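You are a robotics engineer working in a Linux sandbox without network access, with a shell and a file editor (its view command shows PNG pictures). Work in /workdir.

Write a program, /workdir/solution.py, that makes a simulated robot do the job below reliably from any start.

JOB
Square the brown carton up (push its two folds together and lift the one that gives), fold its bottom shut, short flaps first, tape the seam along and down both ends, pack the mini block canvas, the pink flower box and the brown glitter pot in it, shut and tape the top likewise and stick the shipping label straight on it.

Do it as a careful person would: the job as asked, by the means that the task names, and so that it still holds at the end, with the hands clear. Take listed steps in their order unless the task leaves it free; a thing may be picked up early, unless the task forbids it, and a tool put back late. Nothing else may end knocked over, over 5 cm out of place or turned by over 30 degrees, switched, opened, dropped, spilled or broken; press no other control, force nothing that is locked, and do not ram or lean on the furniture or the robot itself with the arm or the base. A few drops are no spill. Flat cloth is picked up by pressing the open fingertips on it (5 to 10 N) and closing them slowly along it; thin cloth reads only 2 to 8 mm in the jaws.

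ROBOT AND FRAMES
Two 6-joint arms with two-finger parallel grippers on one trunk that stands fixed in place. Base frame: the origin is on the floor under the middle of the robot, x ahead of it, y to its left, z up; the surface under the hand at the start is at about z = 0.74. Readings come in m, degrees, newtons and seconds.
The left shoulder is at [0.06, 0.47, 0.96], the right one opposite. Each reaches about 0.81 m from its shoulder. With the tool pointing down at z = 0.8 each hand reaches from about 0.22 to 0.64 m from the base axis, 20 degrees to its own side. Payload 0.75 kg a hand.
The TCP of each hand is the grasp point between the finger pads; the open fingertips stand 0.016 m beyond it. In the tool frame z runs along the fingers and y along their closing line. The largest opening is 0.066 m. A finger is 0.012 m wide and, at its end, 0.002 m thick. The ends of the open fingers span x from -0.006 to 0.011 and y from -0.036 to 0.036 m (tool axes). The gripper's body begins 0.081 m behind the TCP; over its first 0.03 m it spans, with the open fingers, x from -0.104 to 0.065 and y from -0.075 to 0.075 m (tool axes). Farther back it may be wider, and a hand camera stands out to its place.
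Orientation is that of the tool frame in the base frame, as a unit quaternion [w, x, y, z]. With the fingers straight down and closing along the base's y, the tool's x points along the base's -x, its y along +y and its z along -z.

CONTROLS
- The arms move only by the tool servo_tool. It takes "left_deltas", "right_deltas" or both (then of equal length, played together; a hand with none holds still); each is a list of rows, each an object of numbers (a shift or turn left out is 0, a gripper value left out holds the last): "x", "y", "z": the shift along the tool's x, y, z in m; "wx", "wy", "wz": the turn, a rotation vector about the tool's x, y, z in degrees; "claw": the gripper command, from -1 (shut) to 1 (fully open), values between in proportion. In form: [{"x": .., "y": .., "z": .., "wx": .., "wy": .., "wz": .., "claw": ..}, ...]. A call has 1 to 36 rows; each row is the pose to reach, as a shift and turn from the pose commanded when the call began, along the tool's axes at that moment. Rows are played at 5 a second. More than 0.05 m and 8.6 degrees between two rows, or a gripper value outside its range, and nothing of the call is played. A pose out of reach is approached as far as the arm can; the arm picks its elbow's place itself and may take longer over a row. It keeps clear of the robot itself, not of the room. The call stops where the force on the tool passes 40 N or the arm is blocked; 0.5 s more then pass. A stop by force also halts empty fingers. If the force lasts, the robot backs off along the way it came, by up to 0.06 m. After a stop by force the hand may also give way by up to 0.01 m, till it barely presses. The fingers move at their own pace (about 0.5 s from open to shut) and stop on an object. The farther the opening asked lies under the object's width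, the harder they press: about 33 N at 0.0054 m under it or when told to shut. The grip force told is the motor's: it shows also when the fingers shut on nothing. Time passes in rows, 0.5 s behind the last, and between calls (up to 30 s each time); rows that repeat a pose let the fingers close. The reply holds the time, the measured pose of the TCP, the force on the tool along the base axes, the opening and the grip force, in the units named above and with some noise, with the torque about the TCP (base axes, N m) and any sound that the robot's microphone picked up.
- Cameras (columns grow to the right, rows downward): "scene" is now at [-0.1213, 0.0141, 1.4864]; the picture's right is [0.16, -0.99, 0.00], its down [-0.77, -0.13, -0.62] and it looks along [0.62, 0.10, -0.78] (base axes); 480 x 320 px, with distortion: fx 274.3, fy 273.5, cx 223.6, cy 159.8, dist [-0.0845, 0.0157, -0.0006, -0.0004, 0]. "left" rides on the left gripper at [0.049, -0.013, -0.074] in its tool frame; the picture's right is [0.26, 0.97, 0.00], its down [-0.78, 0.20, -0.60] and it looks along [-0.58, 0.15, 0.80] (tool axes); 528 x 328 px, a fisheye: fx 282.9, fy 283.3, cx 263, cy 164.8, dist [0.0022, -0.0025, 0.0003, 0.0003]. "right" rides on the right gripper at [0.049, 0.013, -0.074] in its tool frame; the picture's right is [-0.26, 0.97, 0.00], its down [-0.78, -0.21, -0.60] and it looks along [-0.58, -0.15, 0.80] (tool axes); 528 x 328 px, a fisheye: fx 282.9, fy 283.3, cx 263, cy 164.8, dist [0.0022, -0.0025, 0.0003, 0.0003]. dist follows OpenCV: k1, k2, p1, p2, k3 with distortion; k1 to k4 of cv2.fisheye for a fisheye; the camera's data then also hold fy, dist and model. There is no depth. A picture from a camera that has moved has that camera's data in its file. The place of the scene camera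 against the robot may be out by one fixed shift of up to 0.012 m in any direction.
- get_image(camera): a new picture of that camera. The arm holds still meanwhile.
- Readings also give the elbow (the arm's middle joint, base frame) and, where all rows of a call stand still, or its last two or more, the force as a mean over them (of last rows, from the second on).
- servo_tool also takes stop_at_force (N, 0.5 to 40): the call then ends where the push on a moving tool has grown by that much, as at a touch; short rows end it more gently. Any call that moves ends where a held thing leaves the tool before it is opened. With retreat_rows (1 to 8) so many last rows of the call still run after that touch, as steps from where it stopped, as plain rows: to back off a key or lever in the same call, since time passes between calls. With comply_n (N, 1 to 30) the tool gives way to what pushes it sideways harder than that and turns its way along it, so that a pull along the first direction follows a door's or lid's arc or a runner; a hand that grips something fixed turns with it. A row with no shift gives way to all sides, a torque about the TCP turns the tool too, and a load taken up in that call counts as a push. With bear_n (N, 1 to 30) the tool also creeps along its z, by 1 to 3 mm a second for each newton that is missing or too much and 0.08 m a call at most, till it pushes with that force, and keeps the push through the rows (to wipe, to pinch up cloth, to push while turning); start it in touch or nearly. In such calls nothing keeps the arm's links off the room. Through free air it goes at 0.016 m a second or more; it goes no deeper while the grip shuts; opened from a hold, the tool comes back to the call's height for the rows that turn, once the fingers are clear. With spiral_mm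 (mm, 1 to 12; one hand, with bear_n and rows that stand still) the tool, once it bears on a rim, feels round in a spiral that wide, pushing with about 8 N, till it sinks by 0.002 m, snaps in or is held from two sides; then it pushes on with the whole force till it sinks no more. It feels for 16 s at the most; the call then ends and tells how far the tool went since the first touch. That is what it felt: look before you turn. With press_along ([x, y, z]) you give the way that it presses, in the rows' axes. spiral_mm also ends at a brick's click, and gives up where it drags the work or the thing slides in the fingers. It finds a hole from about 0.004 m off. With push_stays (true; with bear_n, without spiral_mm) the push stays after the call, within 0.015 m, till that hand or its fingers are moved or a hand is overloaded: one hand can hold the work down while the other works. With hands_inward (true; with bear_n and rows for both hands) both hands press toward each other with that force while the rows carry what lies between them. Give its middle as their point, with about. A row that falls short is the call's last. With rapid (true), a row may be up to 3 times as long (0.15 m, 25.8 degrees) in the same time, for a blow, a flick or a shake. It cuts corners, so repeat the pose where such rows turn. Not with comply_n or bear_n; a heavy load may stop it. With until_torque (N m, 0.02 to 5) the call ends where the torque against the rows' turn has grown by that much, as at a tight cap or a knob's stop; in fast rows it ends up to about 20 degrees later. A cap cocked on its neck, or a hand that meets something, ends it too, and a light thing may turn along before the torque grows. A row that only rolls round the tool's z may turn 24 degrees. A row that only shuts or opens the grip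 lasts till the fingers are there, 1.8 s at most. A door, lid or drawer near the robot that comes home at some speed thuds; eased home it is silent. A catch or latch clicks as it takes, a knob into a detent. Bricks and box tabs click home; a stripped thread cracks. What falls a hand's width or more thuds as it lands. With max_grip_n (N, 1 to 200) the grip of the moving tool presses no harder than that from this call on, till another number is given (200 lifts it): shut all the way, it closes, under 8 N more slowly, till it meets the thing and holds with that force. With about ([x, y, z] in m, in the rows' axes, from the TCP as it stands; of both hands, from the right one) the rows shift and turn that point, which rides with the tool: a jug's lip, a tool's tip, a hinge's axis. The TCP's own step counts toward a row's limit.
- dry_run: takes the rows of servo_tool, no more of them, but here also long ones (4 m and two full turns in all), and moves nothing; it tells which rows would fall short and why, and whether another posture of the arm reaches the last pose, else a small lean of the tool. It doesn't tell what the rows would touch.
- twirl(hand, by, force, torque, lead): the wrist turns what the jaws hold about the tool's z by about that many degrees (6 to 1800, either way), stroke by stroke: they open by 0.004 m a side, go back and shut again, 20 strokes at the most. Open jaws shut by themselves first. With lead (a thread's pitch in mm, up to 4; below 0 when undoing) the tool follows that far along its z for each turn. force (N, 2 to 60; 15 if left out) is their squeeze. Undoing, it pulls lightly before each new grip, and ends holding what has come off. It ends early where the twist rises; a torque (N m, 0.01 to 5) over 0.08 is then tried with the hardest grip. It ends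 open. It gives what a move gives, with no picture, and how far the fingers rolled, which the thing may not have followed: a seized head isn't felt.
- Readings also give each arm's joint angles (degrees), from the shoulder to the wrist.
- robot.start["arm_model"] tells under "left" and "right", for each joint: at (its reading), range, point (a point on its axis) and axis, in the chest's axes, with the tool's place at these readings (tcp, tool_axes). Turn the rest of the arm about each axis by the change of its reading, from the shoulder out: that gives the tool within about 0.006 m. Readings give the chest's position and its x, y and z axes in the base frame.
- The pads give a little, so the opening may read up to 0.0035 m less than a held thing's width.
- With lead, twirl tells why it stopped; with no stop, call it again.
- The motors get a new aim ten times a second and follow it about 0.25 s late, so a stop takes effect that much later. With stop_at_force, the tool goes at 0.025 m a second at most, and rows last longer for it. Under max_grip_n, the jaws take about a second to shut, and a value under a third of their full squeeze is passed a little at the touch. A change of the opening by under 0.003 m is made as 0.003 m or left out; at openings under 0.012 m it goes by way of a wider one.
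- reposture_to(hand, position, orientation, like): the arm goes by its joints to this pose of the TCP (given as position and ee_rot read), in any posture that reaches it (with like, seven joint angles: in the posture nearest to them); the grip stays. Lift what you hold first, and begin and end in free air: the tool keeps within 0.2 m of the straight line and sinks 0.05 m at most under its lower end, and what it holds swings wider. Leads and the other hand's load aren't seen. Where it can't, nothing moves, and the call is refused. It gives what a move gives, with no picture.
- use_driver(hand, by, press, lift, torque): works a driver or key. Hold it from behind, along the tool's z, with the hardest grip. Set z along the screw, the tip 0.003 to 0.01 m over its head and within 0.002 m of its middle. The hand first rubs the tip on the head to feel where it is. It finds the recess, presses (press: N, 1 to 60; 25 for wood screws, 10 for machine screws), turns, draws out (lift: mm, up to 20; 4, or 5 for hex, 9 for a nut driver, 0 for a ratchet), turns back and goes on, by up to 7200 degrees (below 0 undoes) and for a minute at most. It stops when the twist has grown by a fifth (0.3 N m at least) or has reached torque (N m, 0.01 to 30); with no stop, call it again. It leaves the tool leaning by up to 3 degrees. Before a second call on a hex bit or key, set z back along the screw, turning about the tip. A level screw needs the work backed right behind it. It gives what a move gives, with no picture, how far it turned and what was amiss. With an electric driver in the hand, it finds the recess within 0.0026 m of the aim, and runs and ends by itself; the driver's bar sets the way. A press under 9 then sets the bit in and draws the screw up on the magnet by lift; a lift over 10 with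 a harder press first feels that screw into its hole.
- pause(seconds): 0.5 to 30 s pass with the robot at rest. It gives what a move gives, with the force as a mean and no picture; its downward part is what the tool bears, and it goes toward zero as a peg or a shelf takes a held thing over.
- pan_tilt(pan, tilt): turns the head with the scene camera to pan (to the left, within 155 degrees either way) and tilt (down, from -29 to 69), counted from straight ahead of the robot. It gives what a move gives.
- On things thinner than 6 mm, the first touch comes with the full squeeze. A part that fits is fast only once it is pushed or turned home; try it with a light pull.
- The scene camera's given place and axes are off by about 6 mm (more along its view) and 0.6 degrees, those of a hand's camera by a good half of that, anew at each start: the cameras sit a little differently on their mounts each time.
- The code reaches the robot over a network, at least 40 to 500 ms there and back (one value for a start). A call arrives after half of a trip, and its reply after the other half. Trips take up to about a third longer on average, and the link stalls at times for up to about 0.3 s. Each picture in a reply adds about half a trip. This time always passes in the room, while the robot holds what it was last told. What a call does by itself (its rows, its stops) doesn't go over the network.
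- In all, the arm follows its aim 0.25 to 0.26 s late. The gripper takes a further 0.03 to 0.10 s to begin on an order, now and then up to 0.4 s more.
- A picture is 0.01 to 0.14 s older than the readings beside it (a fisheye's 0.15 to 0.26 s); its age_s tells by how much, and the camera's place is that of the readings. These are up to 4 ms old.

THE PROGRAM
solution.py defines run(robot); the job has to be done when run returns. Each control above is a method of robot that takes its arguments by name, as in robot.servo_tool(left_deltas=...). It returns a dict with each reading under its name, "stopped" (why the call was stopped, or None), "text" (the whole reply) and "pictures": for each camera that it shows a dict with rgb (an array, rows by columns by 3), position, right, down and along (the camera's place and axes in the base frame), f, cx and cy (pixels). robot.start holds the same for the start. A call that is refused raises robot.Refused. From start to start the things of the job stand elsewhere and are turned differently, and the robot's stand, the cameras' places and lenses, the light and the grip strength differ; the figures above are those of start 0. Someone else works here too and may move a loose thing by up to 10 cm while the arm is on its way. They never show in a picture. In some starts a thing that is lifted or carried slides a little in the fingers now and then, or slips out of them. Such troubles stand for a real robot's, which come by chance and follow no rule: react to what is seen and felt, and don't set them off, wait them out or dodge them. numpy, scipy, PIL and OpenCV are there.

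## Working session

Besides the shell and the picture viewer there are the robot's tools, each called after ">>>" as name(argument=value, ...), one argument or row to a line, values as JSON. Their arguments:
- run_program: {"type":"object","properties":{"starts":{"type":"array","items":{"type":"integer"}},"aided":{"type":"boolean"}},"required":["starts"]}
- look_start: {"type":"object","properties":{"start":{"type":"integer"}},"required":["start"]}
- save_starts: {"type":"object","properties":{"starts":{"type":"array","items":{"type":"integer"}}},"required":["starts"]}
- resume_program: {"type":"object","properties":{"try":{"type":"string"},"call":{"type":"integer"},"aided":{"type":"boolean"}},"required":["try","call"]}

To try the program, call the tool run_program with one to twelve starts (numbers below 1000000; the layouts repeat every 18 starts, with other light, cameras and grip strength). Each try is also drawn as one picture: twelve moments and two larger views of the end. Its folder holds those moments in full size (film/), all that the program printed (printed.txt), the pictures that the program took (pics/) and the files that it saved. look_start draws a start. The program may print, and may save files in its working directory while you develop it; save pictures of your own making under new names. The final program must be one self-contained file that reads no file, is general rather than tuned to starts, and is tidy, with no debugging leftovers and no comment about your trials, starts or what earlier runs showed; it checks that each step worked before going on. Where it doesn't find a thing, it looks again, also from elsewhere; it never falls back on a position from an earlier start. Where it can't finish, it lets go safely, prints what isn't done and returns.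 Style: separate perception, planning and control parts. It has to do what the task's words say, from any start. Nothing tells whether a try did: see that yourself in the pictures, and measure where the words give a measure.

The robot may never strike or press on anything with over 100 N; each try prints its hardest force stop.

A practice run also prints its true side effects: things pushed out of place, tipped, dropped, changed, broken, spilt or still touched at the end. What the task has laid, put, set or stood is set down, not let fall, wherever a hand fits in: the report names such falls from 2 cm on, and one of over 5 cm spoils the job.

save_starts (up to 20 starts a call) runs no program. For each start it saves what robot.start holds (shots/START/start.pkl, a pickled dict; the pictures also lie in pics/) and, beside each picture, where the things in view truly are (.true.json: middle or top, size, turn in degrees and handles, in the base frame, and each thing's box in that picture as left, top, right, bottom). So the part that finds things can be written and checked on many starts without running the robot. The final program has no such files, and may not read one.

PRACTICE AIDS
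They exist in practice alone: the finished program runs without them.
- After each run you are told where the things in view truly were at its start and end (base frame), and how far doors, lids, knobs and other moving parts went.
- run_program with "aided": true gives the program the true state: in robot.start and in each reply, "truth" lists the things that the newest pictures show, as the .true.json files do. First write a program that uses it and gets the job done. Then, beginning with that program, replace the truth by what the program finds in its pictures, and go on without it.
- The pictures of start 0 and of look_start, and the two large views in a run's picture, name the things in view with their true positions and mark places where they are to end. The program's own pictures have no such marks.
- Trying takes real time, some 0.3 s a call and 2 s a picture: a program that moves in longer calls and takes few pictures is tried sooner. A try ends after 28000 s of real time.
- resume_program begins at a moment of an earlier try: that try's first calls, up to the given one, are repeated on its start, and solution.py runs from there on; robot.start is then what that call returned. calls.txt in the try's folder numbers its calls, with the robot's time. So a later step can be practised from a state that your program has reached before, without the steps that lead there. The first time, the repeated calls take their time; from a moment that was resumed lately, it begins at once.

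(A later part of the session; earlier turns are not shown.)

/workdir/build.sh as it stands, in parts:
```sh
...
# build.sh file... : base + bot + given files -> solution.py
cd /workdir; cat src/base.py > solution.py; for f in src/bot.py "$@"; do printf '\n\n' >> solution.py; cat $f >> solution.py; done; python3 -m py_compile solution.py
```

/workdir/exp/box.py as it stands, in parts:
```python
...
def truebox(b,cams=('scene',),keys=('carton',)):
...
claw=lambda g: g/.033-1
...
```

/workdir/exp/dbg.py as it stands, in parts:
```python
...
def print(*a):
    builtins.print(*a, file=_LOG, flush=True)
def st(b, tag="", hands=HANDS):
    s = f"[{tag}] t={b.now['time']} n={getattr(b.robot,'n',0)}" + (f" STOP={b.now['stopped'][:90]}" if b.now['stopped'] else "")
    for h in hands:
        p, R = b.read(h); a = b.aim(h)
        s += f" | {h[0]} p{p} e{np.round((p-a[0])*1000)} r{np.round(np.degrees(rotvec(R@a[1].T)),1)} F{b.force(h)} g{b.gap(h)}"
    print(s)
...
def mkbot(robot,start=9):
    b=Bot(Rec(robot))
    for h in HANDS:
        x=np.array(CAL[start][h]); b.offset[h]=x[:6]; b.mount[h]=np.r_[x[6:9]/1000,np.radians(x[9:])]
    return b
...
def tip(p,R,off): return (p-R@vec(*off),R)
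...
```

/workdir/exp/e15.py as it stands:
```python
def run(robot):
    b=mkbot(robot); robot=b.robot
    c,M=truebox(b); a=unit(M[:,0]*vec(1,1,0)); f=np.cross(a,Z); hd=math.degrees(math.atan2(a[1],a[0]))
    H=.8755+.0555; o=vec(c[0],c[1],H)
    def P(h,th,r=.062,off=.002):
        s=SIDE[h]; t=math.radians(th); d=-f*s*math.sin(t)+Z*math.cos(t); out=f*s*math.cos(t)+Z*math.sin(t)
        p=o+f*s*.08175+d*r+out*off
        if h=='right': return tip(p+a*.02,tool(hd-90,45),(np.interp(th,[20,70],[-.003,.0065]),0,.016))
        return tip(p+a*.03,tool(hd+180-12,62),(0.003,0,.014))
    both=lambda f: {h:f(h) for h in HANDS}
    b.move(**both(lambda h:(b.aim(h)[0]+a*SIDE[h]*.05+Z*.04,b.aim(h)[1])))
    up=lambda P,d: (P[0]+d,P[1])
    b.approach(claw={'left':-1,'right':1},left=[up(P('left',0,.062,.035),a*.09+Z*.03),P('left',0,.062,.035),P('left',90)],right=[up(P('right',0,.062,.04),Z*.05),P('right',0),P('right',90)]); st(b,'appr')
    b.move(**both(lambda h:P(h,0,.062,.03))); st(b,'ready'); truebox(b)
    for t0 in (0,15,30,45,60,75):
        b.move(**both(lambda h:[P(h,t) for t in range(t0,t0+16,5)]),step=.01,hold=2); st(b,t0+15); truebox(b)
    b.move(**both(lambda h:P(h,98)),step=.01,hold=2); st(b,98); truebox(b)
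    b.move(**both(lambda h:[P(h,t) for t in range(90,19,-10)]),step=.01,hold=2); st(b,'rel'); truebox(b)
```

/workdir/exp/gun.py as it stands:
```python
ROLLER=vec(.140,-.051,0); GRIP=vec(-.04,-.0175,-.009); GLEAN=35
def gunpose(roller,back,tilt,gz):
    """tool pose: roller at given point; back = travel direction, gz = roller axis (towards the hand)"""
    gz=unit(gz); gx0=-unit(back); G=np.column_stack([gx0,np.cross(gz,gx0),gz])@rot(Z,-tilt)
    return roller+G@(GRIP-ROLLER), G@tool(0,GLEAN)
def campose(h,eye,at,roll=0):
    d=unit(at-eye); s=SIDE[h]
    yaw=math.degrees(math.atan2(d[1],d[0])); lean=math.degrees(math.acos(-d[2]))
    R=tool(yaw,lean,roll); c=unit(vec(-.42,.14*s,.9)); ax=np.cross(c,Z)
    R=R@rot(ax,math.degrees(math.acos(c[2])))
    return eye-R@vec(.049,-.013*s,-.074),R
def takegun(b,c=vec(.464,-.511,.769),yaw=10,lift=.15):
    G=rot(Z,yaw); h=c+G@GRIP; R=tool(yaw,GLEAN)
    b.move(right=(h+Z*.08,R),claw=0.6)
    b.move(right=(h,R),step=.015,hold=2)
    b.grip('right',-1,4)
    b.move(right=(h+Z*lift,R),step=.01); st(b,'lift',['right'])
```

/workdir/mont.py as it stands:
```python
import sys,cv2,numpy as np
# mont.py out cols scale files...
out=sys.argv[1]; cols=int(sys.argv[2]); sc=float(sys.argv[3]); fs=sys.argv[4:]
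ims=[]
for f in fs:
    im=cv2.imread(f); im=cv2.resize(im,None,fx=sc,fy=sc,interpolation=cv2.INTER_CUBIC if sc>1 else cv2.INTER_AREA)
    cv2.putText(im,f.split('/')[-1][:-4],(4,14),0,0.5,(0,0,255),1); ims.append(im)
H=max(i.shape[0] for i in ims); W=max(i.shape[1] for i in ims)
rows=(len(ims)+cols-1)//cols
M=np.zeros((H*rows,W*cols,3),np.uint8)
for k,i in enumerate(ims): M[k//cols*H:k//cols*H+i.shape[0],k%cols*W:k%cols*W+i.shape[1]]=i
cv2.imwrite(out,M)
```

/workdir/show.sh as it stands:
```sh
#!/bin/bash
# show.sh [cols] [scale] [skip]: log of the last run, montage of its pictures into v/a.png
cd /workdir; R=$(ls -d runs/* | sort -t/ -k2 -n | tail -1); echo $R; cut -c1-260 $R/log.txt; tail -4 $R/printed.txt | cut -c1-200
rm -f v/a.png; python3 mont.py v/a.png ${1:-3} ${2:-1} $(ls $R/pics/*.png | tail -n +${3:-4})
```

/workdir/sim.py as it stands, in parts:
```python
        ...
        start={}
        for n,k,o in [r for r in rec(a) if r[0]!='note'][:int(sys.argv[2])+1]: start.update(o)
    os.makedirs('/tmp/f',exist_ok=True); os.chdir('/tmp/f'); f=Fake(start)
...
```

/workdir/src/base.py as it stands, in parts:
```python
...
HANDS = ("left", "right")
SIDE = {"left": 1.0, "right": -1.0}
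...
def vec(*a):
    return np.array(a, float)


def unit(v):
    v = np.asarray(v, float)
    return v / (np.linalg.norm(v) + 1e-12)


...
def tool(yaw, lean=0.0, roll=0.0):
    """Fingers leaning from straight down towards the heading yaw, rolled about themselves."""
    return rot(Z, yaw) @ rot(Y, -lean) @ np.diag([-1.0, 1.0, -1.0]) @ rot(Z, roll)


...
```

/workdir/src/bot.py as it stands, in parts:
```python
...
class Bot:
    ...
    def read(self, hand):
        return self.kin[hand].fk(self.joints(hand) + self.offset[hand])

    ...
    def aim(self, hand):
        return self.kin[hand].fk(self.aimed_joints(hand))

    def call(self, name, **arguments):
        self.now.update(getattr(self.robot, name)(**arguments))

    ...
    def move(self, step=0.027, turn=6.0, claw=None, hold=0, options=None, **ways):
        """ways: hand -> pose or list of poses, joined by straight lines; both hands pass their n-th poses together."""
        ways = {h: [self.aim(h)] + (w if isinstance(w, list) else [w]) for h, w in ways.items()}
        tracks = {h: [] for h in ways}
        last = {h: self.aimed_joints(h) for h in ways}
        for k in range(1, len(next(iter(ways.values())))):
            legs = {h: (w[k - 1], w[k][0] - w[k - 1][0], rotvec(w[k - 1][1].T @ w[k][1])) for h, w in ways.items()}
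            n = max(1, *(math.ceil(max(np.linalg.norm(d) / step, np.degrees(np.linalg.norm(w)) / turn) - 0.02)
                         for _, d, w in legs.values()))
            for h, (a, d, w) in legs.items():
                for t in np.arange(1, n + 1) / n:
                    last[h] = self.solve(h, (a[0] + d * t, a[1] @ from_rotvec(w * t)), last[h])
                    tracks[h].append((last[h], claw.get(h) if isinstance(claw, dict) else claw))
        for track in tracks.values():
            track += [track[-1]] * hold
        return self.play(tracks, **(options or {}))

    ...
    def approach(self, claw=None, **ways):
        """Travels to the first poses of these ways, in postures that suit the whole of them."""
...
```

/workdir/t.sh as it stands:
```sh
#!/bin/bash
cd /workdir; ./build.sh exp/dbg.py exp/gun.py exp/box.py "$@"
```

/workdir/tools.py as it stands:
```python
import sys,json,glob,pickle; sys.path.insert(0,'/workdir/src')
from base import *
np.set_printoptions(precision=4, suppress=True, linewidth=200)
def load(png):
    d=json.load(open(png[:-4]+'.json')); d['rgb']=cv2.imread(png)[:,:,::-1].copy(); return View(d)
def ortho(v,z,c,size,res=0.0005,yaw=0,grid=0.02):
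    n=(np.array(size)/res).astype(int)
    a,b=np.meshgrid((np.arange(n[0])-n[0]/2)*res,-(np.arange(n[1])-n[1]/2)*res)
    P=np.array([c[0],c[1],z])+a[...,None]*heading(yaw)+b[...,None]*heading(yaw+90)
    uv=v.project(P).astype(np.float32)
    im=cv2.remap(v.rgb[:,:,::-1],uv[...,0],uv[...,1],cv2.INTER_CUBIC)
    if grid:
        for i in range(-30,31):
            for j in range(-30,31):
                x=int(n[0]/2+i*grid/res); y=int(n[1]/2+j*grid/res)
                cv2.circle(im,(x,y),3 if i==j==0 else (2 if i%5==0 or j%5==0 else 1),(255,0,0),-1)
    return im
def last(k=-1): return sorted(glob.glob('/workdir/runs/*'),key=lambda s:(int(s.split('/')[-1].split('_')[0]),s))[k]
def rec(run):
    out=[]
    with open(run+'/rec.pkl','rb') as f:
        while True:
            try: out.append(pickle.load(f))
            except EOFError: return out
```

```bash
cd /workdir && python3 - <<'EOF'
s=open('src/bot.py').read()
s=s.replace('''        """ways: hand -> pose or list of poses, joined by straight lines; both hands pass their n-th poses together."""
''','''        """ways: hand -> pose or list of poses, joined by straight lines; both hands pass their n-th poses together.
        A pose may carry a third item, the claw to have there."""
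''')
s=s.replace('''tracks[h].append((last[h], claw.get(h) if isinstance(claw, dict) else claw))
        for track''','''tracks[h].append((last[h], ways[h][k][2] if len(ways[h][k]) > 2 else claw.get(h) if isinstance(claw, dict) else claw))
        for track''')
open('src/bot.py','w').write(s)
EOF
cat > exp/e16.py <<'EOF'
def run(robot):
    b=mkbot(robot); robot=b.robot
    c,M=truebox(b); a=unit(M[:,0]*vec(1,1,0)); f=np.cross(a,Z); hd=math.degrees(math.atan2(a[1],a[0]))
    H=.8755+.052; o=vec(c[0],c[1],H)
    b.move(**{h:(b.aim(h)[0]+a*SIDE[h]*(.15 if h=='left' else .02)+Z*.06,b.aim(h)[1]) for h in HANDS})
    for s,wait in ((-1,0),(1,10)):
        R=tool(hd-90,8)
        P=lambda g,z: (*tip(o+a*s*(.11175+.005-g/2)+f*.01+Z*z,R,(.002,0,.015)),claw(g) if g>.006 else -1)
        b.approach(claw=1,right=[P(.066,.10),P(.066,-.028),P(.006,-.028)]); st(b,'appr',['right'])
        b.move(right=P(.066,.03)); b.move(right=P(.066,-.03),step=.01,hold=2); st(b,'down',['right']); truebox(b)
        b.move(right=[P(g,-.03) for g in np.linspace(.06,.03,5)],hold=2); st(b,'half',['right']); truebox(b)
        b.move(right=[P(g,-.03) for g in np.linspace(.024,.006,4)],hold=3); st(b,'shut',['right']); truebox(b); print(b.now['right_finger_force'])
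        if wait: b.call('pause',seconds=wait)
        b.move(right=[P(g,-.025) for g in np.linspace(.015,.066,6)]+[P(.066,.03)],step=.015); st(b,'open',['right']); truebox(b)
        b.move(right=P(.066,.10))
EOF
./t.sh exp/e16.py; python3 sim.py runs/031_start9 24
```

```text
Traceback (most recent call last):
  File "/workdir/sim.py", line 40, in <module>
    runpy.run_path('/workdir/solution.py')['run'](f); print('ok',round(f.t),'s')
    ~~~~~~~~~~~~~~~~~~~~~~~~~~~~~~~~~~~~~~~~~~~~~^^^
  File "/workdir/solution.py", line 514, in run
    b.approach(claw=1,right=[P(.066,.10),P(.066,-.028),P(.006,-.028)]); st(b,'appr',['right'])
    ~~~~~~~~~~^^^^^^^^^^^^^^^^^^^^^^^^^^^^^^^^^^^^^^^^^^^^^^^^^^^^^^^^
  File "/workdir/solution.py", line 343, in approach
    goals[h], margin = self.posture(h, poses)
                       ~~~~~~~~~~~~^^^^^^^^^^
  File "/workdir/solution.py", line 313, in posture
    first = kin.ik(*poses[0])[0]
            ~~~~~~^^^^^^^^^^^
  File "/workdir/solution.py", line 106, in ik
    o[[3, 5]] = near[[3, 5]] + wrap(o[[3, 5]] - near[[3, 5]])
                ~~~~^^^^^^^^
TypeError: 'float' object is not subscriptable
```

>>> resume_program(
  try="031_start9",
  call=57,
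  aided=true,
)

```text
start 9: the program crashed; ended at 111 s after 2 calls; force stops 0; side effects: none; picture: runs/033_start9/film.png
truly, at the start (base frame, m): brown carton middle [0.435, -0.09, 0.742], turned -90.0 degrees; mini block canvas middle [0.35, 0.1, 0.757], turned -87.0 degrees; brown carton inside top [0.385, -0.09, 0.823], turned -90.0 degrees; pink flower box middle [0.408, 0.21, 0.757], turned -159.0 degrees; brown glitter pot middle [0.517, 0.065, 0.76], turned 143.0 degrees; shipping label middle [0.545, 0.175, 0.815], turned -90.0 degrees; label feeder middle [0.571, 0.175, 0.777], turned -90.0 degrees; brown carton left bottom flap middle [0.343, -0.06, 0.748], turned to 0.0 degrees (shut 90.0, open 0.0); brown carton back bottom flap middle [0.339, -0.25, 0.751], turned to 0.0 degrees (shut 90.0, open 0.0); brown carton front bottom flap middle [0.339, -0.09, 0.742], turned to 0.0 degrees (shut 90.0, open 0.0); brown carton left wall middle [0.435, -0.06, 0.748], turned to 2.0 degrees (shut 90.0, open 0.0); brown carton back wall middle [0.435, -0.25, 0.751], turned to 178.0 degrees (shut 90.0, open 0.0); brown carton left top flap middle [0.527, -0.06, 0.748], turned to 0.0 degrees (shut 90.0, open 0.0); brown carton front top flap middle [0.531, -0.09, 0.742], turned to 0.0 degrees (shut 90.0, open 0.0); brown carton back top flap middle [0.531, -0.25, 0.751], turned to 0.0 degrees (shut 90.0, open 0.0)
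truly, at the end (base frame, m): brown carton middle [0.33, -0.194, 0.876], turned -73.0 degrees; mini block canvas middle [0.35, 0.1, 0.757], turned -87.0 degrees; brown carton inside top [0.408, -0.17, 0.926], turned -73.0 degrees; pink flower box middle [0.408, 0.21, 0.757], turned -159.0 degrees; brown glitter pot middle [0.517, 0.065, 0.76], turned 143.0 degrees; shipping label middle [0.545, 0.175, 0.815], turned -90.0 degrees; brown carton right bottom flap middle [0.428, -0.238, 0.938], turned to 75.9 degrees (shut 90.0, open 0.0); brown carton front bottom flap middle [0.33, -0.194, 0.973], turned to 0.6 degrees (shut 90.0, open 0.0); brown carton back bottom flap middle [0.485, -0.143, 0.973], turned to -0.0 degrees (shut 90.0, open 0.0); brown carton right wall middle [0.441, -0.275, 0.876], turned to 90.9 degrees (shut 90.0, open 0.0); brown carton left bottom flap middle [0.387, -0.1, 0.934], turned to 82.1 degrees (shut 90.0, open 0.0); brown carton left wall middle [0.375, -0.062, 0.876], turned to 90.9 degrees (shut 90.0, open 0.0); brown carton back wall middle [0.485, -0.143, 0.876], turned to 89.1 degrees (shut 90.0, open 0.0); brown carton right top flap middle [0.441, -0.275, 0.784], turned to -0.0 degrees (shut 90.0, open 0.0); brown carton left top flap middle [0.375, -0.062, 0.784], turned to 0.0 degrees (shut 90.0, open 0.0); brown carton front top flap middle [0.33, -0.194, 0.78], turned to 0.4 degrees (shut 90.0, open 0.0)
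truly, parts that move: brown carton left bottom flap turns from 90 (shut) to 0 (open) degrees: 0 at the start, 0 to 82.1 on the way, 82.1 at the end; brown carton back bottom flap turns from 90 (shut) to 0 (open) degrees: 0 at the start, 0 to 0 on the way, -0 at the end; brown carton front bottom flap turns from 90 (shut) to 0 (open) degrees: 0 at the start, 0 to 0.6 on the way, 0.6 at the end; brown carton left wall turns from 90 (shut) to 0 (open) degrees: 2 at the start, 2 to 90.9 on the way, 90.9 at the end; brown carton back wall turns from 90 (shut) to 0 (open) degrees: 178 at the start, 89.1 to 178 on the way, 89.1 at the end; brown carton left top flap turns from 90 (shut) to 0 (open) degrees: 0 at the start, 0 to 0 on the way, 0 at the end; brown carton front top flap turns from 90 (shut) to 0 (open) degrees: 0 at the start, 0 to 0.4 on the way, 0.4 at the end; brown carton back top flap turns from 90 (shut) to 0 (open) degrees: 0 at the start, 0 to 0.5 on the way, 0.5 at the end
Traceback (most recent call last):
  File "solution.py", line 514, in run
    b.approach(claw=1,right=[P(.066,.10),P(.066,-.028),P(.006,-.028)]); st(b,'appr',['right'])
    ~~~~~~~~~~^^^^^^^^^^^^^^^^^^^^^^^^^^^^^^^^^^^^^^^^^^^^^^^^^^^^^^^^
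  File "solution.py", line 343, in approach
    goals[h], margin = self.posture(h, poses)
                       ~~~~~~~~~~~~^^^^^^^^^^
  File "solution.py", line 313, in posture
    first = kin.ik(*poses[0])[0]
            ~~~~~~^^^^^^^^^^^
  File "solution.py", line 106, in ik
    o[[3, 5]] = near[[3, 5]] + wrap(o[[3, 5]] - near[[3, 5]])
                ~~~~^^^^^^^^
TypeError: 'float' object is not subscriptable
```

```bash
cd /workdir && ./show.sh 4 0.8 4
```

```text
runs/033_start9
    box [ 0.408 -0.168  0.876] a [-0.301  0.954  0.001] u [ 0.     0.001 -1.   ] res 0.001  bBf=-0 btf=0 bw=89 fBf=1 lBf=82 ltf=0 lw=91 rBf=76 rtf=-0 rw=91 []
  File "solution.py", line 106, in ik
    o[[3, 5]] = near[[3, 5]] + wrap(o[[3, 5]] - near[[3, 5]])
                ~~~~^^^^^^^^
TypeError: 'float' object is not subscriptableTraceback (most recent call last):
  File "/workdir/mont.py", line 8, in <module>
    H=max(i.shape[0] for i in ims); W=max(i.shape[1] for i in ims)
ValueError: max() iterable argument is empty
```

```bash
cd /workdir && sed -i 's/first = kin.ik(\*poses\[0\])\[0\]/first = kin.ik(*poses[0][:2])[0]/' src/bot.py && ./t.sh exp/e16.py; python3 sim.py runs/031_start9 24
```

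```text
ok 34 s
```

>>> resume_program(
  try="031_start9",
  call=57,
  aided=true,
)

```text
start 9: the program ran to its end; ended at 156 s after 25 calls; force stops 0; side effects: none; picture: runs/034_start9/film.png
truly, at the start (base frame, m): brown carton middle [0.435, -0.09, 0.742], turned -90.0 degrees; mini block canvas middle [0.35, 0.1, 0.757], turned -87.0 degrees; brown carton inside top [0.385, -0.09, 0.823], turned -90.0 degrees; pink flower box middle [0.408, 0.21, 0.757], turned -159.0 degrees; brown glitter pot middle [0.517, 0.065, 0.76], turned 143.0 degrees; shipping label middle [0.545, 0.175, 0.815], turned -90.0 degrees; label feeder middle [0.571, 0.175, 0.777], turned -90.0 degrees; brown carton left bottom flap middle [0.343, -0.06, 0.748], turned to 0.0 degrees (shut 90.0, open 0.0); brown carton back bottom flap middle [0.339, -0.25, 0.751], turned to 0.0 degrees (shut 90.0, open 0.0); brown carton front bottom flap middle [0.339, -0.09, 0.742], turned to 0.0 degrees (shut 90.0, open 0.0); brown carton left wall middle [0.435, -0.06, 0.748], turned to 2.0 degrees (shut 90.0, open 0.0); brown carton back wall middle [0.435, -0.25, 0.751], turned to 178.0 degrees (shut 90.0, open 0.0); brown carton left top flap middle [0.527, -0.06, 0.748], turned to 0.0 degrees (shut 90.0, open 0.0); brown carton front top flap middle [0.531, -0.09, 0.742], turned to 0.0 degrees (shut 90.0, open 0.0); brown carton back top flap middle [0.531, -0.25, 0.751], turned to 0.0 degrees (shut 90.0, open 0.0)
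truly, at the end (base frame, m): brown carton middle [0.321, -0.194, 0.876], turned -70.0 degrees; mini block canvas middle [0.35, 0.1, 0.757], turned -87.0 degrees; brown carton inside top [0.398, -0.167, 0.926], turned -70.0 degrees; pink flower box middle [0.408, 0.21, 0.757], turned -159.0 degrees; brown glitter pot middle [0.517, 0.065, 0.76], turned 143.0 degrees; shipping label middle [0.545, 0.175, 0.815], turned -90.0 degrees; brown carton back bottom flap middle [0.478, -0.145, 0.973], turned to -0.0 degrees (shut 90.0, open 0.0); brown carton left bottom flap middle [0.374, -0.102, 0.918], turned to 105.1 degrees (shut 90.0, open 0.0); brown carton front bottom flap middle [0.322, -0.194, 0.973], turned to 0.6 degrees (shut 90.0, open 0.0); brown carton left wall middle [0.362, -0.064, 0.876], turned to 87.6 degrees (shut 90.0, open 0.0); brown carton right bottom flap middle [0.425, -0.236, 0.925], turned to 94.5 degrees (shut 90.0, open 0.0); brown carton back wall middle [0.478, -0.145, 0.876], turned to 92.4 degrees (shut 90.0, open 0.0); brown carton right wall middle [0.437, -0.275, 0.876], turned to 87.6 degrees (shut 90.0, open 0.0); brown carton left top flap middle [0.362, -0.064, 0.784], turned to -0.0 degrees (shut 90.0, open 0.0); brown carton back top flap middle [0.477, -0.146, 0.78], turned to 0.5 degrees (shut 90.0, open 0.0); brown carton front top flap middle [0.321, -0.194, 0.78], turned to 0.4 degrees (shut 90.0, open 0.0)
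truly, parts that move: brown carton left bottom flap turns from 90 (shut) to 0 (open) degrees: 0 at the start, 0 to 172 on the way, 105.1 at the end; brown carton back bottom flap turns from 90 (shut) to 0 (open) degrees: 0 at the start, 0 to 0 on the way, -0 at the end; brown carton front bottom flap turns from 90 (shut) to 0 (open) degrees: 0 at the start, 0 to 0.6 on the way, 0.6 at the end; brown carton left wall turns from 90 (shut) to 0 (open) degrees: 2 at the start, 2 to 90.9 on the way, 87.6 at the end; brown carton back wall turns from 90 (shut) to 0 (open) degrees: 178 at the start, 89.1 to 178 on the way, 92.4 at the end; brown carton left top flap turns from 90 (shut) to 0 (open) degrees: 0 at the start, 0 to 0 on the way, -0 at the end; brown carton front top flap turns from 90 (shut) to 0 (open) degrees: 0 at the start, 0 to 0.5 on the way, 0.4 at the end; brown carton back top flap turns from 90 (shut) to 0 (open) degrees: 0 at the start, 0 to 0.6 on the way, 0.5 at the end
```

```bash
cd /workdir && ./show.sh 4 0.8 4
```

```text
runs/034_start9
    box [ 0.408 -0.168  0.876] a [-0.301  0.954  0.001] u [ 0.     0.001 -1.   ] res 0.001  bBf=-0 btf=0 bw=89 fBf=1 lBf=82 ltf=0 lw=91 rBf=76 rtf=-0 rw=91 []
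[appr] t=117.2 n=3 | r p[ 0.442 -0.246  1.039] e[-1. -1. -4.] r[-0.4  0.4 -0. ] F[ 1.6  0.6 -4.3] g0.0658
[down] t=120.8 n=5 | r p[ 0.442 -0.246  0.911] e[-1. -0. -2.] r[-0.   0.3  0.3] F[0.5 0.8 4.8] g0.0658
    box [ 0.407 -0.168  0.876] a [-0.302  0.953 -0.001] u [ 0.    -0.001 -1.   ] res 0.0006  bBf=-0 btf=0 bw=89 fBf=1 ftf=0 lBf=82 lw=91 rBf=120 rtf=-0 rw=91 []
[half] t=123.7 n=7 | r p[ 0.446 -0.263  0.911] e[-2. -0. -1.] r[-0.2  0.3 -0.1] F[ 7.4  5.  -1.7] g0.029
    box [ 0.404 -0.172  0.876] a [-0.315  0.949 -0.001] u [ 0.001 -0.    -1.   ] res 0.0014  bBf=-0 btf=1 bw=92 fBf=1 ftf=0 lBf=82 lw=88 rBf=143 rtf=-0 rw=88 []
[shut] t=126.1 n=9 | r p[ 0.45  -0.275  0.911] e[-1. -1. -2.] r[-0.2  0.5  0.1] F[10.3  4.9  0.1] g0.0072
    box [ 0.402 -0.175  0.876] a [-0.333  0.943 -0.001] u [ 0.002 -0.001 -1.   ] res 0.0021  bBf=-0 btf=1 bw=92 fBf=1 ftf=0 lBf=82 lw=88 rBf=172 rtf=-0 rw=88 []
20.3
[open] t=129.1 n=11 | r p[ 0.44  -0.248  0.969] e[-2. -2. -4.] r[-0.5  0.5  0. ] F[ 2.   1.  -5.7] g0.066
    box [ 0.401 -0.176  0.876] a [-0.326  0.945 -0.001] u [ 0.002 -0.    -1.   ] res 0.0018  bBf=-0 btf=1 bw=92 fBf=1 ftf=0 lBf=82 lw=88 rBf=95 rtf=-0 rw=88 []
[appr] t=132.3 n=14 | r p[ 0.39  -0.084  1.038] e[-2.  2. -4.] r[-0.2  0.7  0.5] F[ -9.6 -11.2  -6.4] g0.066
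[down] t=135.9 n=16 | r p[ 0.389 -0.088  0.91 ] e[-3. -2. -3.] r[-0.4  0.3  0.2] F[1.7 1.7 5.4] g0.066
    box [ 0.401 -0.176  0.876] a [-0.326  0.945  0.001] u [-0.002  0.    -1.   ] res 0.0018  bBf=-0 btf=1 bw=92 fBf=1 ftf=0 lBf=123 ltf=0 lw=88 rBf=94 rw=88 []
[half] t=138.3 n=18 | r p[ 0.387 -0.073  0.909] e[ 0. -5. -4.] r[-0.8  0.3 -0.1] F[ -6.1 -10.7   0. ] g0.0304
    box [ 0.4   -0.171  0.876] a [-0.313  0.95   0.001] u [-0.002  0.001 -1.   ] res 0.0019  bBf=-0 btf=1 bw=92 fBf=1 ftf=0 lBf=143 ltf=0 lw=88 rBf=94 rw=88 []
[shut] t=140.7 n=20 | r p[ 0.383 -0.062  0.909] e[ 0. -6. -4.] r[-0.5  0.3 -0.2] F[ -7.1 -11.2   0.5] g0.0072
    box [ 0.4   -0.171  0.876] a [-0.312  0.95   0.001] u [-0.002  0.001 -1.   ] res 0.0017  bBf=-0 btf=1 bw=92 fBf=1 ftf=0 lBf=172 ltf=0 lw=88 rBf=94 rw=88 []
26.4
[open] t=154.3 n=23 | r p[ 0.391 -0.088  0.97 ] e[-1. -2. -3.] r[-0.3  0.4  0. ] F[ 0.8  2.4 -4.9] g0.066
    box [ 0.399 -0.17   0.876] a [-0.32   0.947  0.001] u [-0.002  0.001 -1.   ] res 0.0019  bBf=-0 btf=0 bw=92 fBf=1 ftf=0 lBf=105 ltf=-0 lw=88 rBf=94 rw=88 []
```

```bash
cd /workdir
python3 - <<'EOF'
s=open('/workdir/exp/e15.py').read()
s=s.replace("    b.move(**both(lambda h:(b.aim(h)[0]+a*SIDE[h]*.05+Z*.04,b.aim(h)[1])))\n","    b.move(right=(b.aim('right')[0]-a*.12+Z*.04,b.aim('right')[1]))\n")
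s=s.replace("st(b,t0+15); truebox(b)","st(b,t0+15); truebox(b)\n        if b.now['stopped']: return")
open('/workdir/exp/e15.py','w').write(s)
EOF
./t.sh exp/e15.py; python3 - <<'EOF'
s=open('/workdir/sim.py').read()
s=s.replace("start.update(o)","start.update({a:v for a,v in o.items() if a!='truth' or v})").replace("[:int(sys.argv[2])+1]","[:int(sys.argv[2])+1 if len(sys.argv)>2 else None]")
open('/workdir/sim.py','w').write(s)
EOF
python3 sim.py runs/034_start9; tail -2 runs/034_start9/calls.txt
```

```text
ok 23 s
81 154.5 s get_image
82 155.9 s servo_tool
```

>>> resume_program(
  try="034_start9",
  call=82,
  aided=true,
)

```text
start 9: the program ran to its end; ended at 181 s after 21 calls; force stops 0; side effects: none; picture: runs/035_start9/film.png
truly, at the start (base frame, m): brown carton middle [0.435, -0.09, 0.742], turned -90.0 degrees; mini block canvas middle [0.35, 0.1, 0.757], turned -87.0 degrees; brown carton inside top [0.385, -0.09, 0.823], turned -90.0 degrees; pink flower box middle [0.408, 0.21, 0.757], turned -159.0 degrees; brown glitter pot middle [0.517, 0.065, 0.76], turned 143.0 degrees; shipping label middle [0.545, 0.175, 0.815], turned -90.0 degrees; label feeder middle [0.571, 0.175, 0.777], turned -90.0 degrees; brown carton left bottom flap middle [0.343, -0.06, 0.748], turned to 0.0 degrees (shut 90.0, open 0.0); brown carton back bottom flap middle [0.339, -0.25, 0.751], turned to 0.0 degrees (shut 90.0, open 0.0); brown carton front bottom flap middle [0.339, -0.09, 0.742], turned to 0.0 degrees (shut 90.0, open 0.0); brown carton left wall middle [0.435, -0.06, 0.748], turned to 2.0 degrees (shut 90.0, open 0.0); brown carton back wall middle [0.435, -0.25, 0.751], turned to 178.0 degrees (shut 90.0, open 0.0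); brown carton left top flap middle [0.527, -0.06, 0.748], turned to 0.0 degrees (shut 90.0, open 0.0); brown carton front top flap middle [0.531, -0.09, 0.742], turned to 0.0 degrees (shut 90.0, open 0.0); brown carton back top flap middle [0.531, -0.25, 0.751], turned to 0.0 degrees (shut 90.0, open 0.0)
truly, at the end (base frame, m): brown carton middle [0.347, -0.199, 0.876], turned -63.0 degrees; mini block canvas middle [0.35, 0.1, 0.757], turned -87.0 degrees; brown carton inside top [0.419, -0.161, 0.926], turned -63.0 degrees; pink flower box middle [0.408, 0.21, 0.757], turned -159.0 degrees; brown glitter pot middle [0.517, 0.065, 0.76], turned 143.0 degrees; shipping label middle [0.545, 0.175, 0.815], turned -90.0 degrees; brown carton back bottom flap middle [0.465, -0.14, 0.958], turned to 50.1 degrees (shut 90.0, open 0.0); brown carton front bottom flap middle [0.373, -0.185, 0.96], turned to 47.5 degrees (shut 90.0, open 0.0); brown carton left bottom flap middle [0.386, -0.098, 0.918], turned to 104.9 degrees (shut 90.0, open 0.0); brown carton back wall middle [0.493, -0.126, 0.876], turned to 90.9 degrees (shut 90.0, open 0.0); brown carton right bottom flap middle [0.453, -0.225, 0.925], turned to 94.5 degrees (shut 90.0, open 0.0); brown carton left wall middle [0.368, -0.063, 0.876], turned to 89.1 degrees (shut 90.0, open 0.0); brown carton right wall middle [0.471, -0.262, 0.876], turned to 89.1 degrees (shut 90.0, open 0.0); brown carton back top flap middle [0.492, -0.126, 0.78], turned to 1.9 degrees (shut 90.0, open 0.0); brown carton front top flap middle [0.347, -0.199, 0.78], turned to 1.1 degrees (shut 90.0, open 0.0); brown carton left top flap middle [0.368, -0.063, 0.784], turned to -0.0 degrees (shut 90.0, open 0.0)
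truly, parts that move: brown carton left bottom flap turns from 90 (shut) to 0 (open) degrees: 0 at the start, 0 to 172 on the way, 104.9 at the end; brown carton back bottom flap turns from 90 (shut) to 0 (open) degrees: 0 at the start, 0 to 91 on the way, 50.1 at the end; brown carton front bottom flap turns from 90 (shut) to 0 (open) degrees: 0 at the start, 0 to 91.1 on the way, 47.5 at the end; brown carton left wall turns from 90 (shut) to 0 (open) degrees: 2 at the start, 2 to 90.9 on the way, 89.1 at the end; brown carton back wall turns from 90 (shut) to 0 (open) degrees: 178 at the start, 89.1 to 178 on the way, 90.9 at the end; brown carton left top flap turns from 90 (shut) to 0 (open) degrees: 0 at the start, 0 to 0 on the way, -0 at the end; brown carton front top flap turns from 90 (shut) to 0 (open) degrees: 0 at the start, -3 to 1.1 on the way, 1.1 at the end; brown carton back top flap turns from 90 (shut) to 0 (open) degrees: 0 at the start, 0 to 6.8 on the way, 1.9 at the end
```

```bash
cd /workdir && ./show.sh 4 0.8 4
```

```text
runs/035_start9
    box [ 0.399 -0.17   0.876] a [-0.32   0.947  0.001] u [-0.002  0.001 -1.   ] res 0.0019  bBf=-0 btf=0 bw=92 fBf=1 ftf=0 lBf=105 ltf=-0 lw=88 rBf=94 rw=88 []
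[appr] t=160.2 n=3 | l p[ 0.471 -0.006  1.027] e[ 1.  2. -6.] r[0.6 0.2 0.2] F[-11.2   6.8  -1.7] g0.0 | r p[ 0.263 -0.192  1.05 ] e[-2.  1. -2.] r[-0.3  0.4 -0.1] F[1.8 6.1 2.4] g0.066
[ready] t=161.7 n=4 | l p[ 0.493 -0.094  0.995] e[-1.  0. -7.] r[0.4 0.3 0.1] F[-15.4  14.1  -1.3] g0.0 | r p[ 0.273 -0.189  1.001] e[-1.  1. -2.] r[-0.4  0.3 -0.1] F[0.8 0.8 5.1] g0.066
    box [ 0.399 -0.17   0.876] a [-0.32   0.947  0.001] u [-0.002  0.001 -1.   ] res 0.0019  bBf=-0 btf=0 bw=92 fBf=1 ftf=0 lBf=105 ltf=-0 lw=88 rBf=94 rw=88 []
[15] t=164.3 n=6 | l p[ 0.472 -0.096  0.999] e[19. 12. -1.] r[ 0.2 -0.7  2.1] F[ 19.7 -15.3  -1.8] g0.0 | r p[ 0.313 -0.173  0.998] e[-4.  3. -3.] r[-0.8  0.2  0.6] F[-8.2 -7.  -1. ] g0.0658
    box [ 0.413 -0.168  0.876] a [-0.443  0.897  0.001] u [-0.002  0.    -1.   ] res 0.0018  bBf=8 btf=1 bw=92 fBf=8 ftf=0 lBf=105 ltf=-0 lw=88 rBf=94 rw=88 []
[30] t=166.4 n=8 | l p[ 0.472 -0.091  0.999] e[33. 23.  4.] r[-0.1 -1.1  3.6] F[ 20.5 -12.2   0.7] g0.0 | r p[ 0.326 -0.166  0.994] e[-6.  5. -2.] r[-0.9  0.3  1.1] F[-10.3  -8.7  -0.1] g0.0658
    box [ 0.423 -0.161  0.877] a [-0.478  0.878 -0.004] u [-0.001 -0.005 -1.   ] res 0.0022  bBf=14 btf=3 bw=92 fBf=16 ftf=0 lBf=105 ltf=-0 lw=88 rBf=94 rw=88 []
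[45] t=168.6 n=10 | l p[ 0.462 -0.095  0.995] e[37. 23. 10.] r[-0.8 -1.3  3.9] F[ 19.  -11.3   1.8] g0.0 | r p[ 0.34  -0.162  0.987] e[-6.  5. -2.] r[-1.   0.4  1.1] F[-10.2  -9.    1.2] g0.0658
    box [ 0.42  -0.163  0.877] a [-0.461  0.887 -0.003] u [ 0.001 -0.003 -1.   ] res 0.0006  bBf=23 btf=3 bw=91 fBf=33 ftf=0 lBf=105 ltf=-0 lw=89 rBf=94 rw=89 []
[60] t=170.8 n=12 | l p[ 0.457 -0.098  0.991] e[41. 23. 19.] r[-1.4 -1.7  4.4] F[12.9 -4.4  4.7] g0.0 | r p[ 0.351 -0.157  0.977] e[-7.  6. -1.] r[-0.8  0.1  1.1] F[-9.9 -8.6  4.3] g0.066
    box [ 0.42  -0.163  0.876] a [-0.454  0.891  0.001] u [-0.001  0.001 -1.   ] res 0.0006  bBf=32 btf=3 bw=90 fBf=50 ftf=-0 lBf=105 ltf=-0 lw=90 rBf=94 rw=90 []
[75] t=172.9 n=14 | l p[ 0.411 -0.126  0.961] e[ 1. -3.  3.] r[-0.6 -0.6  0.3] F[ 2.1 -3.1  7.2] g0.0 | r p[ 0.362 -0.152  0.967] e[-4.  8.  2.] r[ 0.6 -0.3  0.6] F[-5.  -1.6  8.3] g0.066
    box [ 0.425 -0.16   0.876] a [-0.456  0.89  -0.001] u [-0.001 -0.001 -1.   ] res 0.0006  bBf=80 btf=7 bw=90 fBf=65 ftf=-3 lBf=105 ltf=-0 lw=90 rBf=94 rw=90 []
[90] t=175.1 n=16 | l p[ 0.415 -0.123  0.949] e[8. 1. 7.] r[-0.8 -0.4  0.8] F[ 2.6 -1.6  8.6] g0.0 | r p[ 0.365 -0.15   0.955] e[-3.  9.  6.] r[ 1.3 -0.4  0.4] F[-0.5  3.7  9.3] g0.0658
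    box [ 0.425 -0.16   0.876] a [-0.458  0.889  0.001] u [-0.002  0.    -1.   ] res 0.0007  bBf=91 btf=6 bw=90 fBf=83 ftf=-2 lBf=105 ltf=-0 lw=90 rBf=95 rw=90 []
[98] t=176.7 n=18 | l p[ 0.41  -0.127  0.949] e[ 2. -3. 15.] r[-1.5 -0.6  0.2] F[ 2.7 -2.8 10.9] g0.0 | r p[ 0.371 -0.155  0.949] e[3. 4. 9.] r[ 0.3 -1.4  0.5] F[ 1.4  2.9 12.7] g0.066
    box [ 0.421 -0.162  0.876] a [-0.459  0.889  0.001] u [-0.001  0.    -1.   ] res 0.0007  bBf=91 btf=4 bw=90 fBf=91 ftf=1 lBf=105 ltf=-0 lw=90 rBf=103 rw=90 []
[rel] t=181.0 n=20 | l p[ 0.451 -0.11   0.993] e[ 3.  0. -6.] r[ 0.2 -0.   0.3] F[-13.2  13.8  -1.3] g0.0 | r p[ 0.321 -0.173  0.997] e[ 0.  2. -2.] r[-0.4  0.2 -0.2] F[ 5.5  9.3 -1.6] g0.066
    box [ 0.42  -0.162  0.876] a [-0.455  0.89   0.001] u [-0.001  0.001 -1.   ] res 0.0009  bBf=50 btf=2 bw=91 fBf=48 ftf=1 lBf=105 ltf=-0 lw=89 rBf=94 rw=89 []
```

```bash
cd /workdir && ls src exp runs | head -100
```

```text
exp:
box.py
dbg.py
e1.py
e10.py
e11.py
e12.py
e13.py
e14.py
e15.py
e16.py
e2.py
e3.py
e4.py
e5.py
e6.py
e7.py
e8.py
e9.py
gun.py

runs:
002_start1
003_start0
004_start6
005_start6
006_start0
006_start9
007_start0
007_start9
008_start9
009_start9
010_start9
011_start9
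012_start9
013_start9
014_start9
015_start9
016_start9
017_start4
017_start9
018_start9
019_start9
020_start9
021_start9
022_start9
023_start9
024_start9
025_start9
026_start9
027_start9
028_start9
029_start9
030_start9
031_start9
032_start9
033_start9
034_start9
035_start9

src:
base.py
bot.py
```

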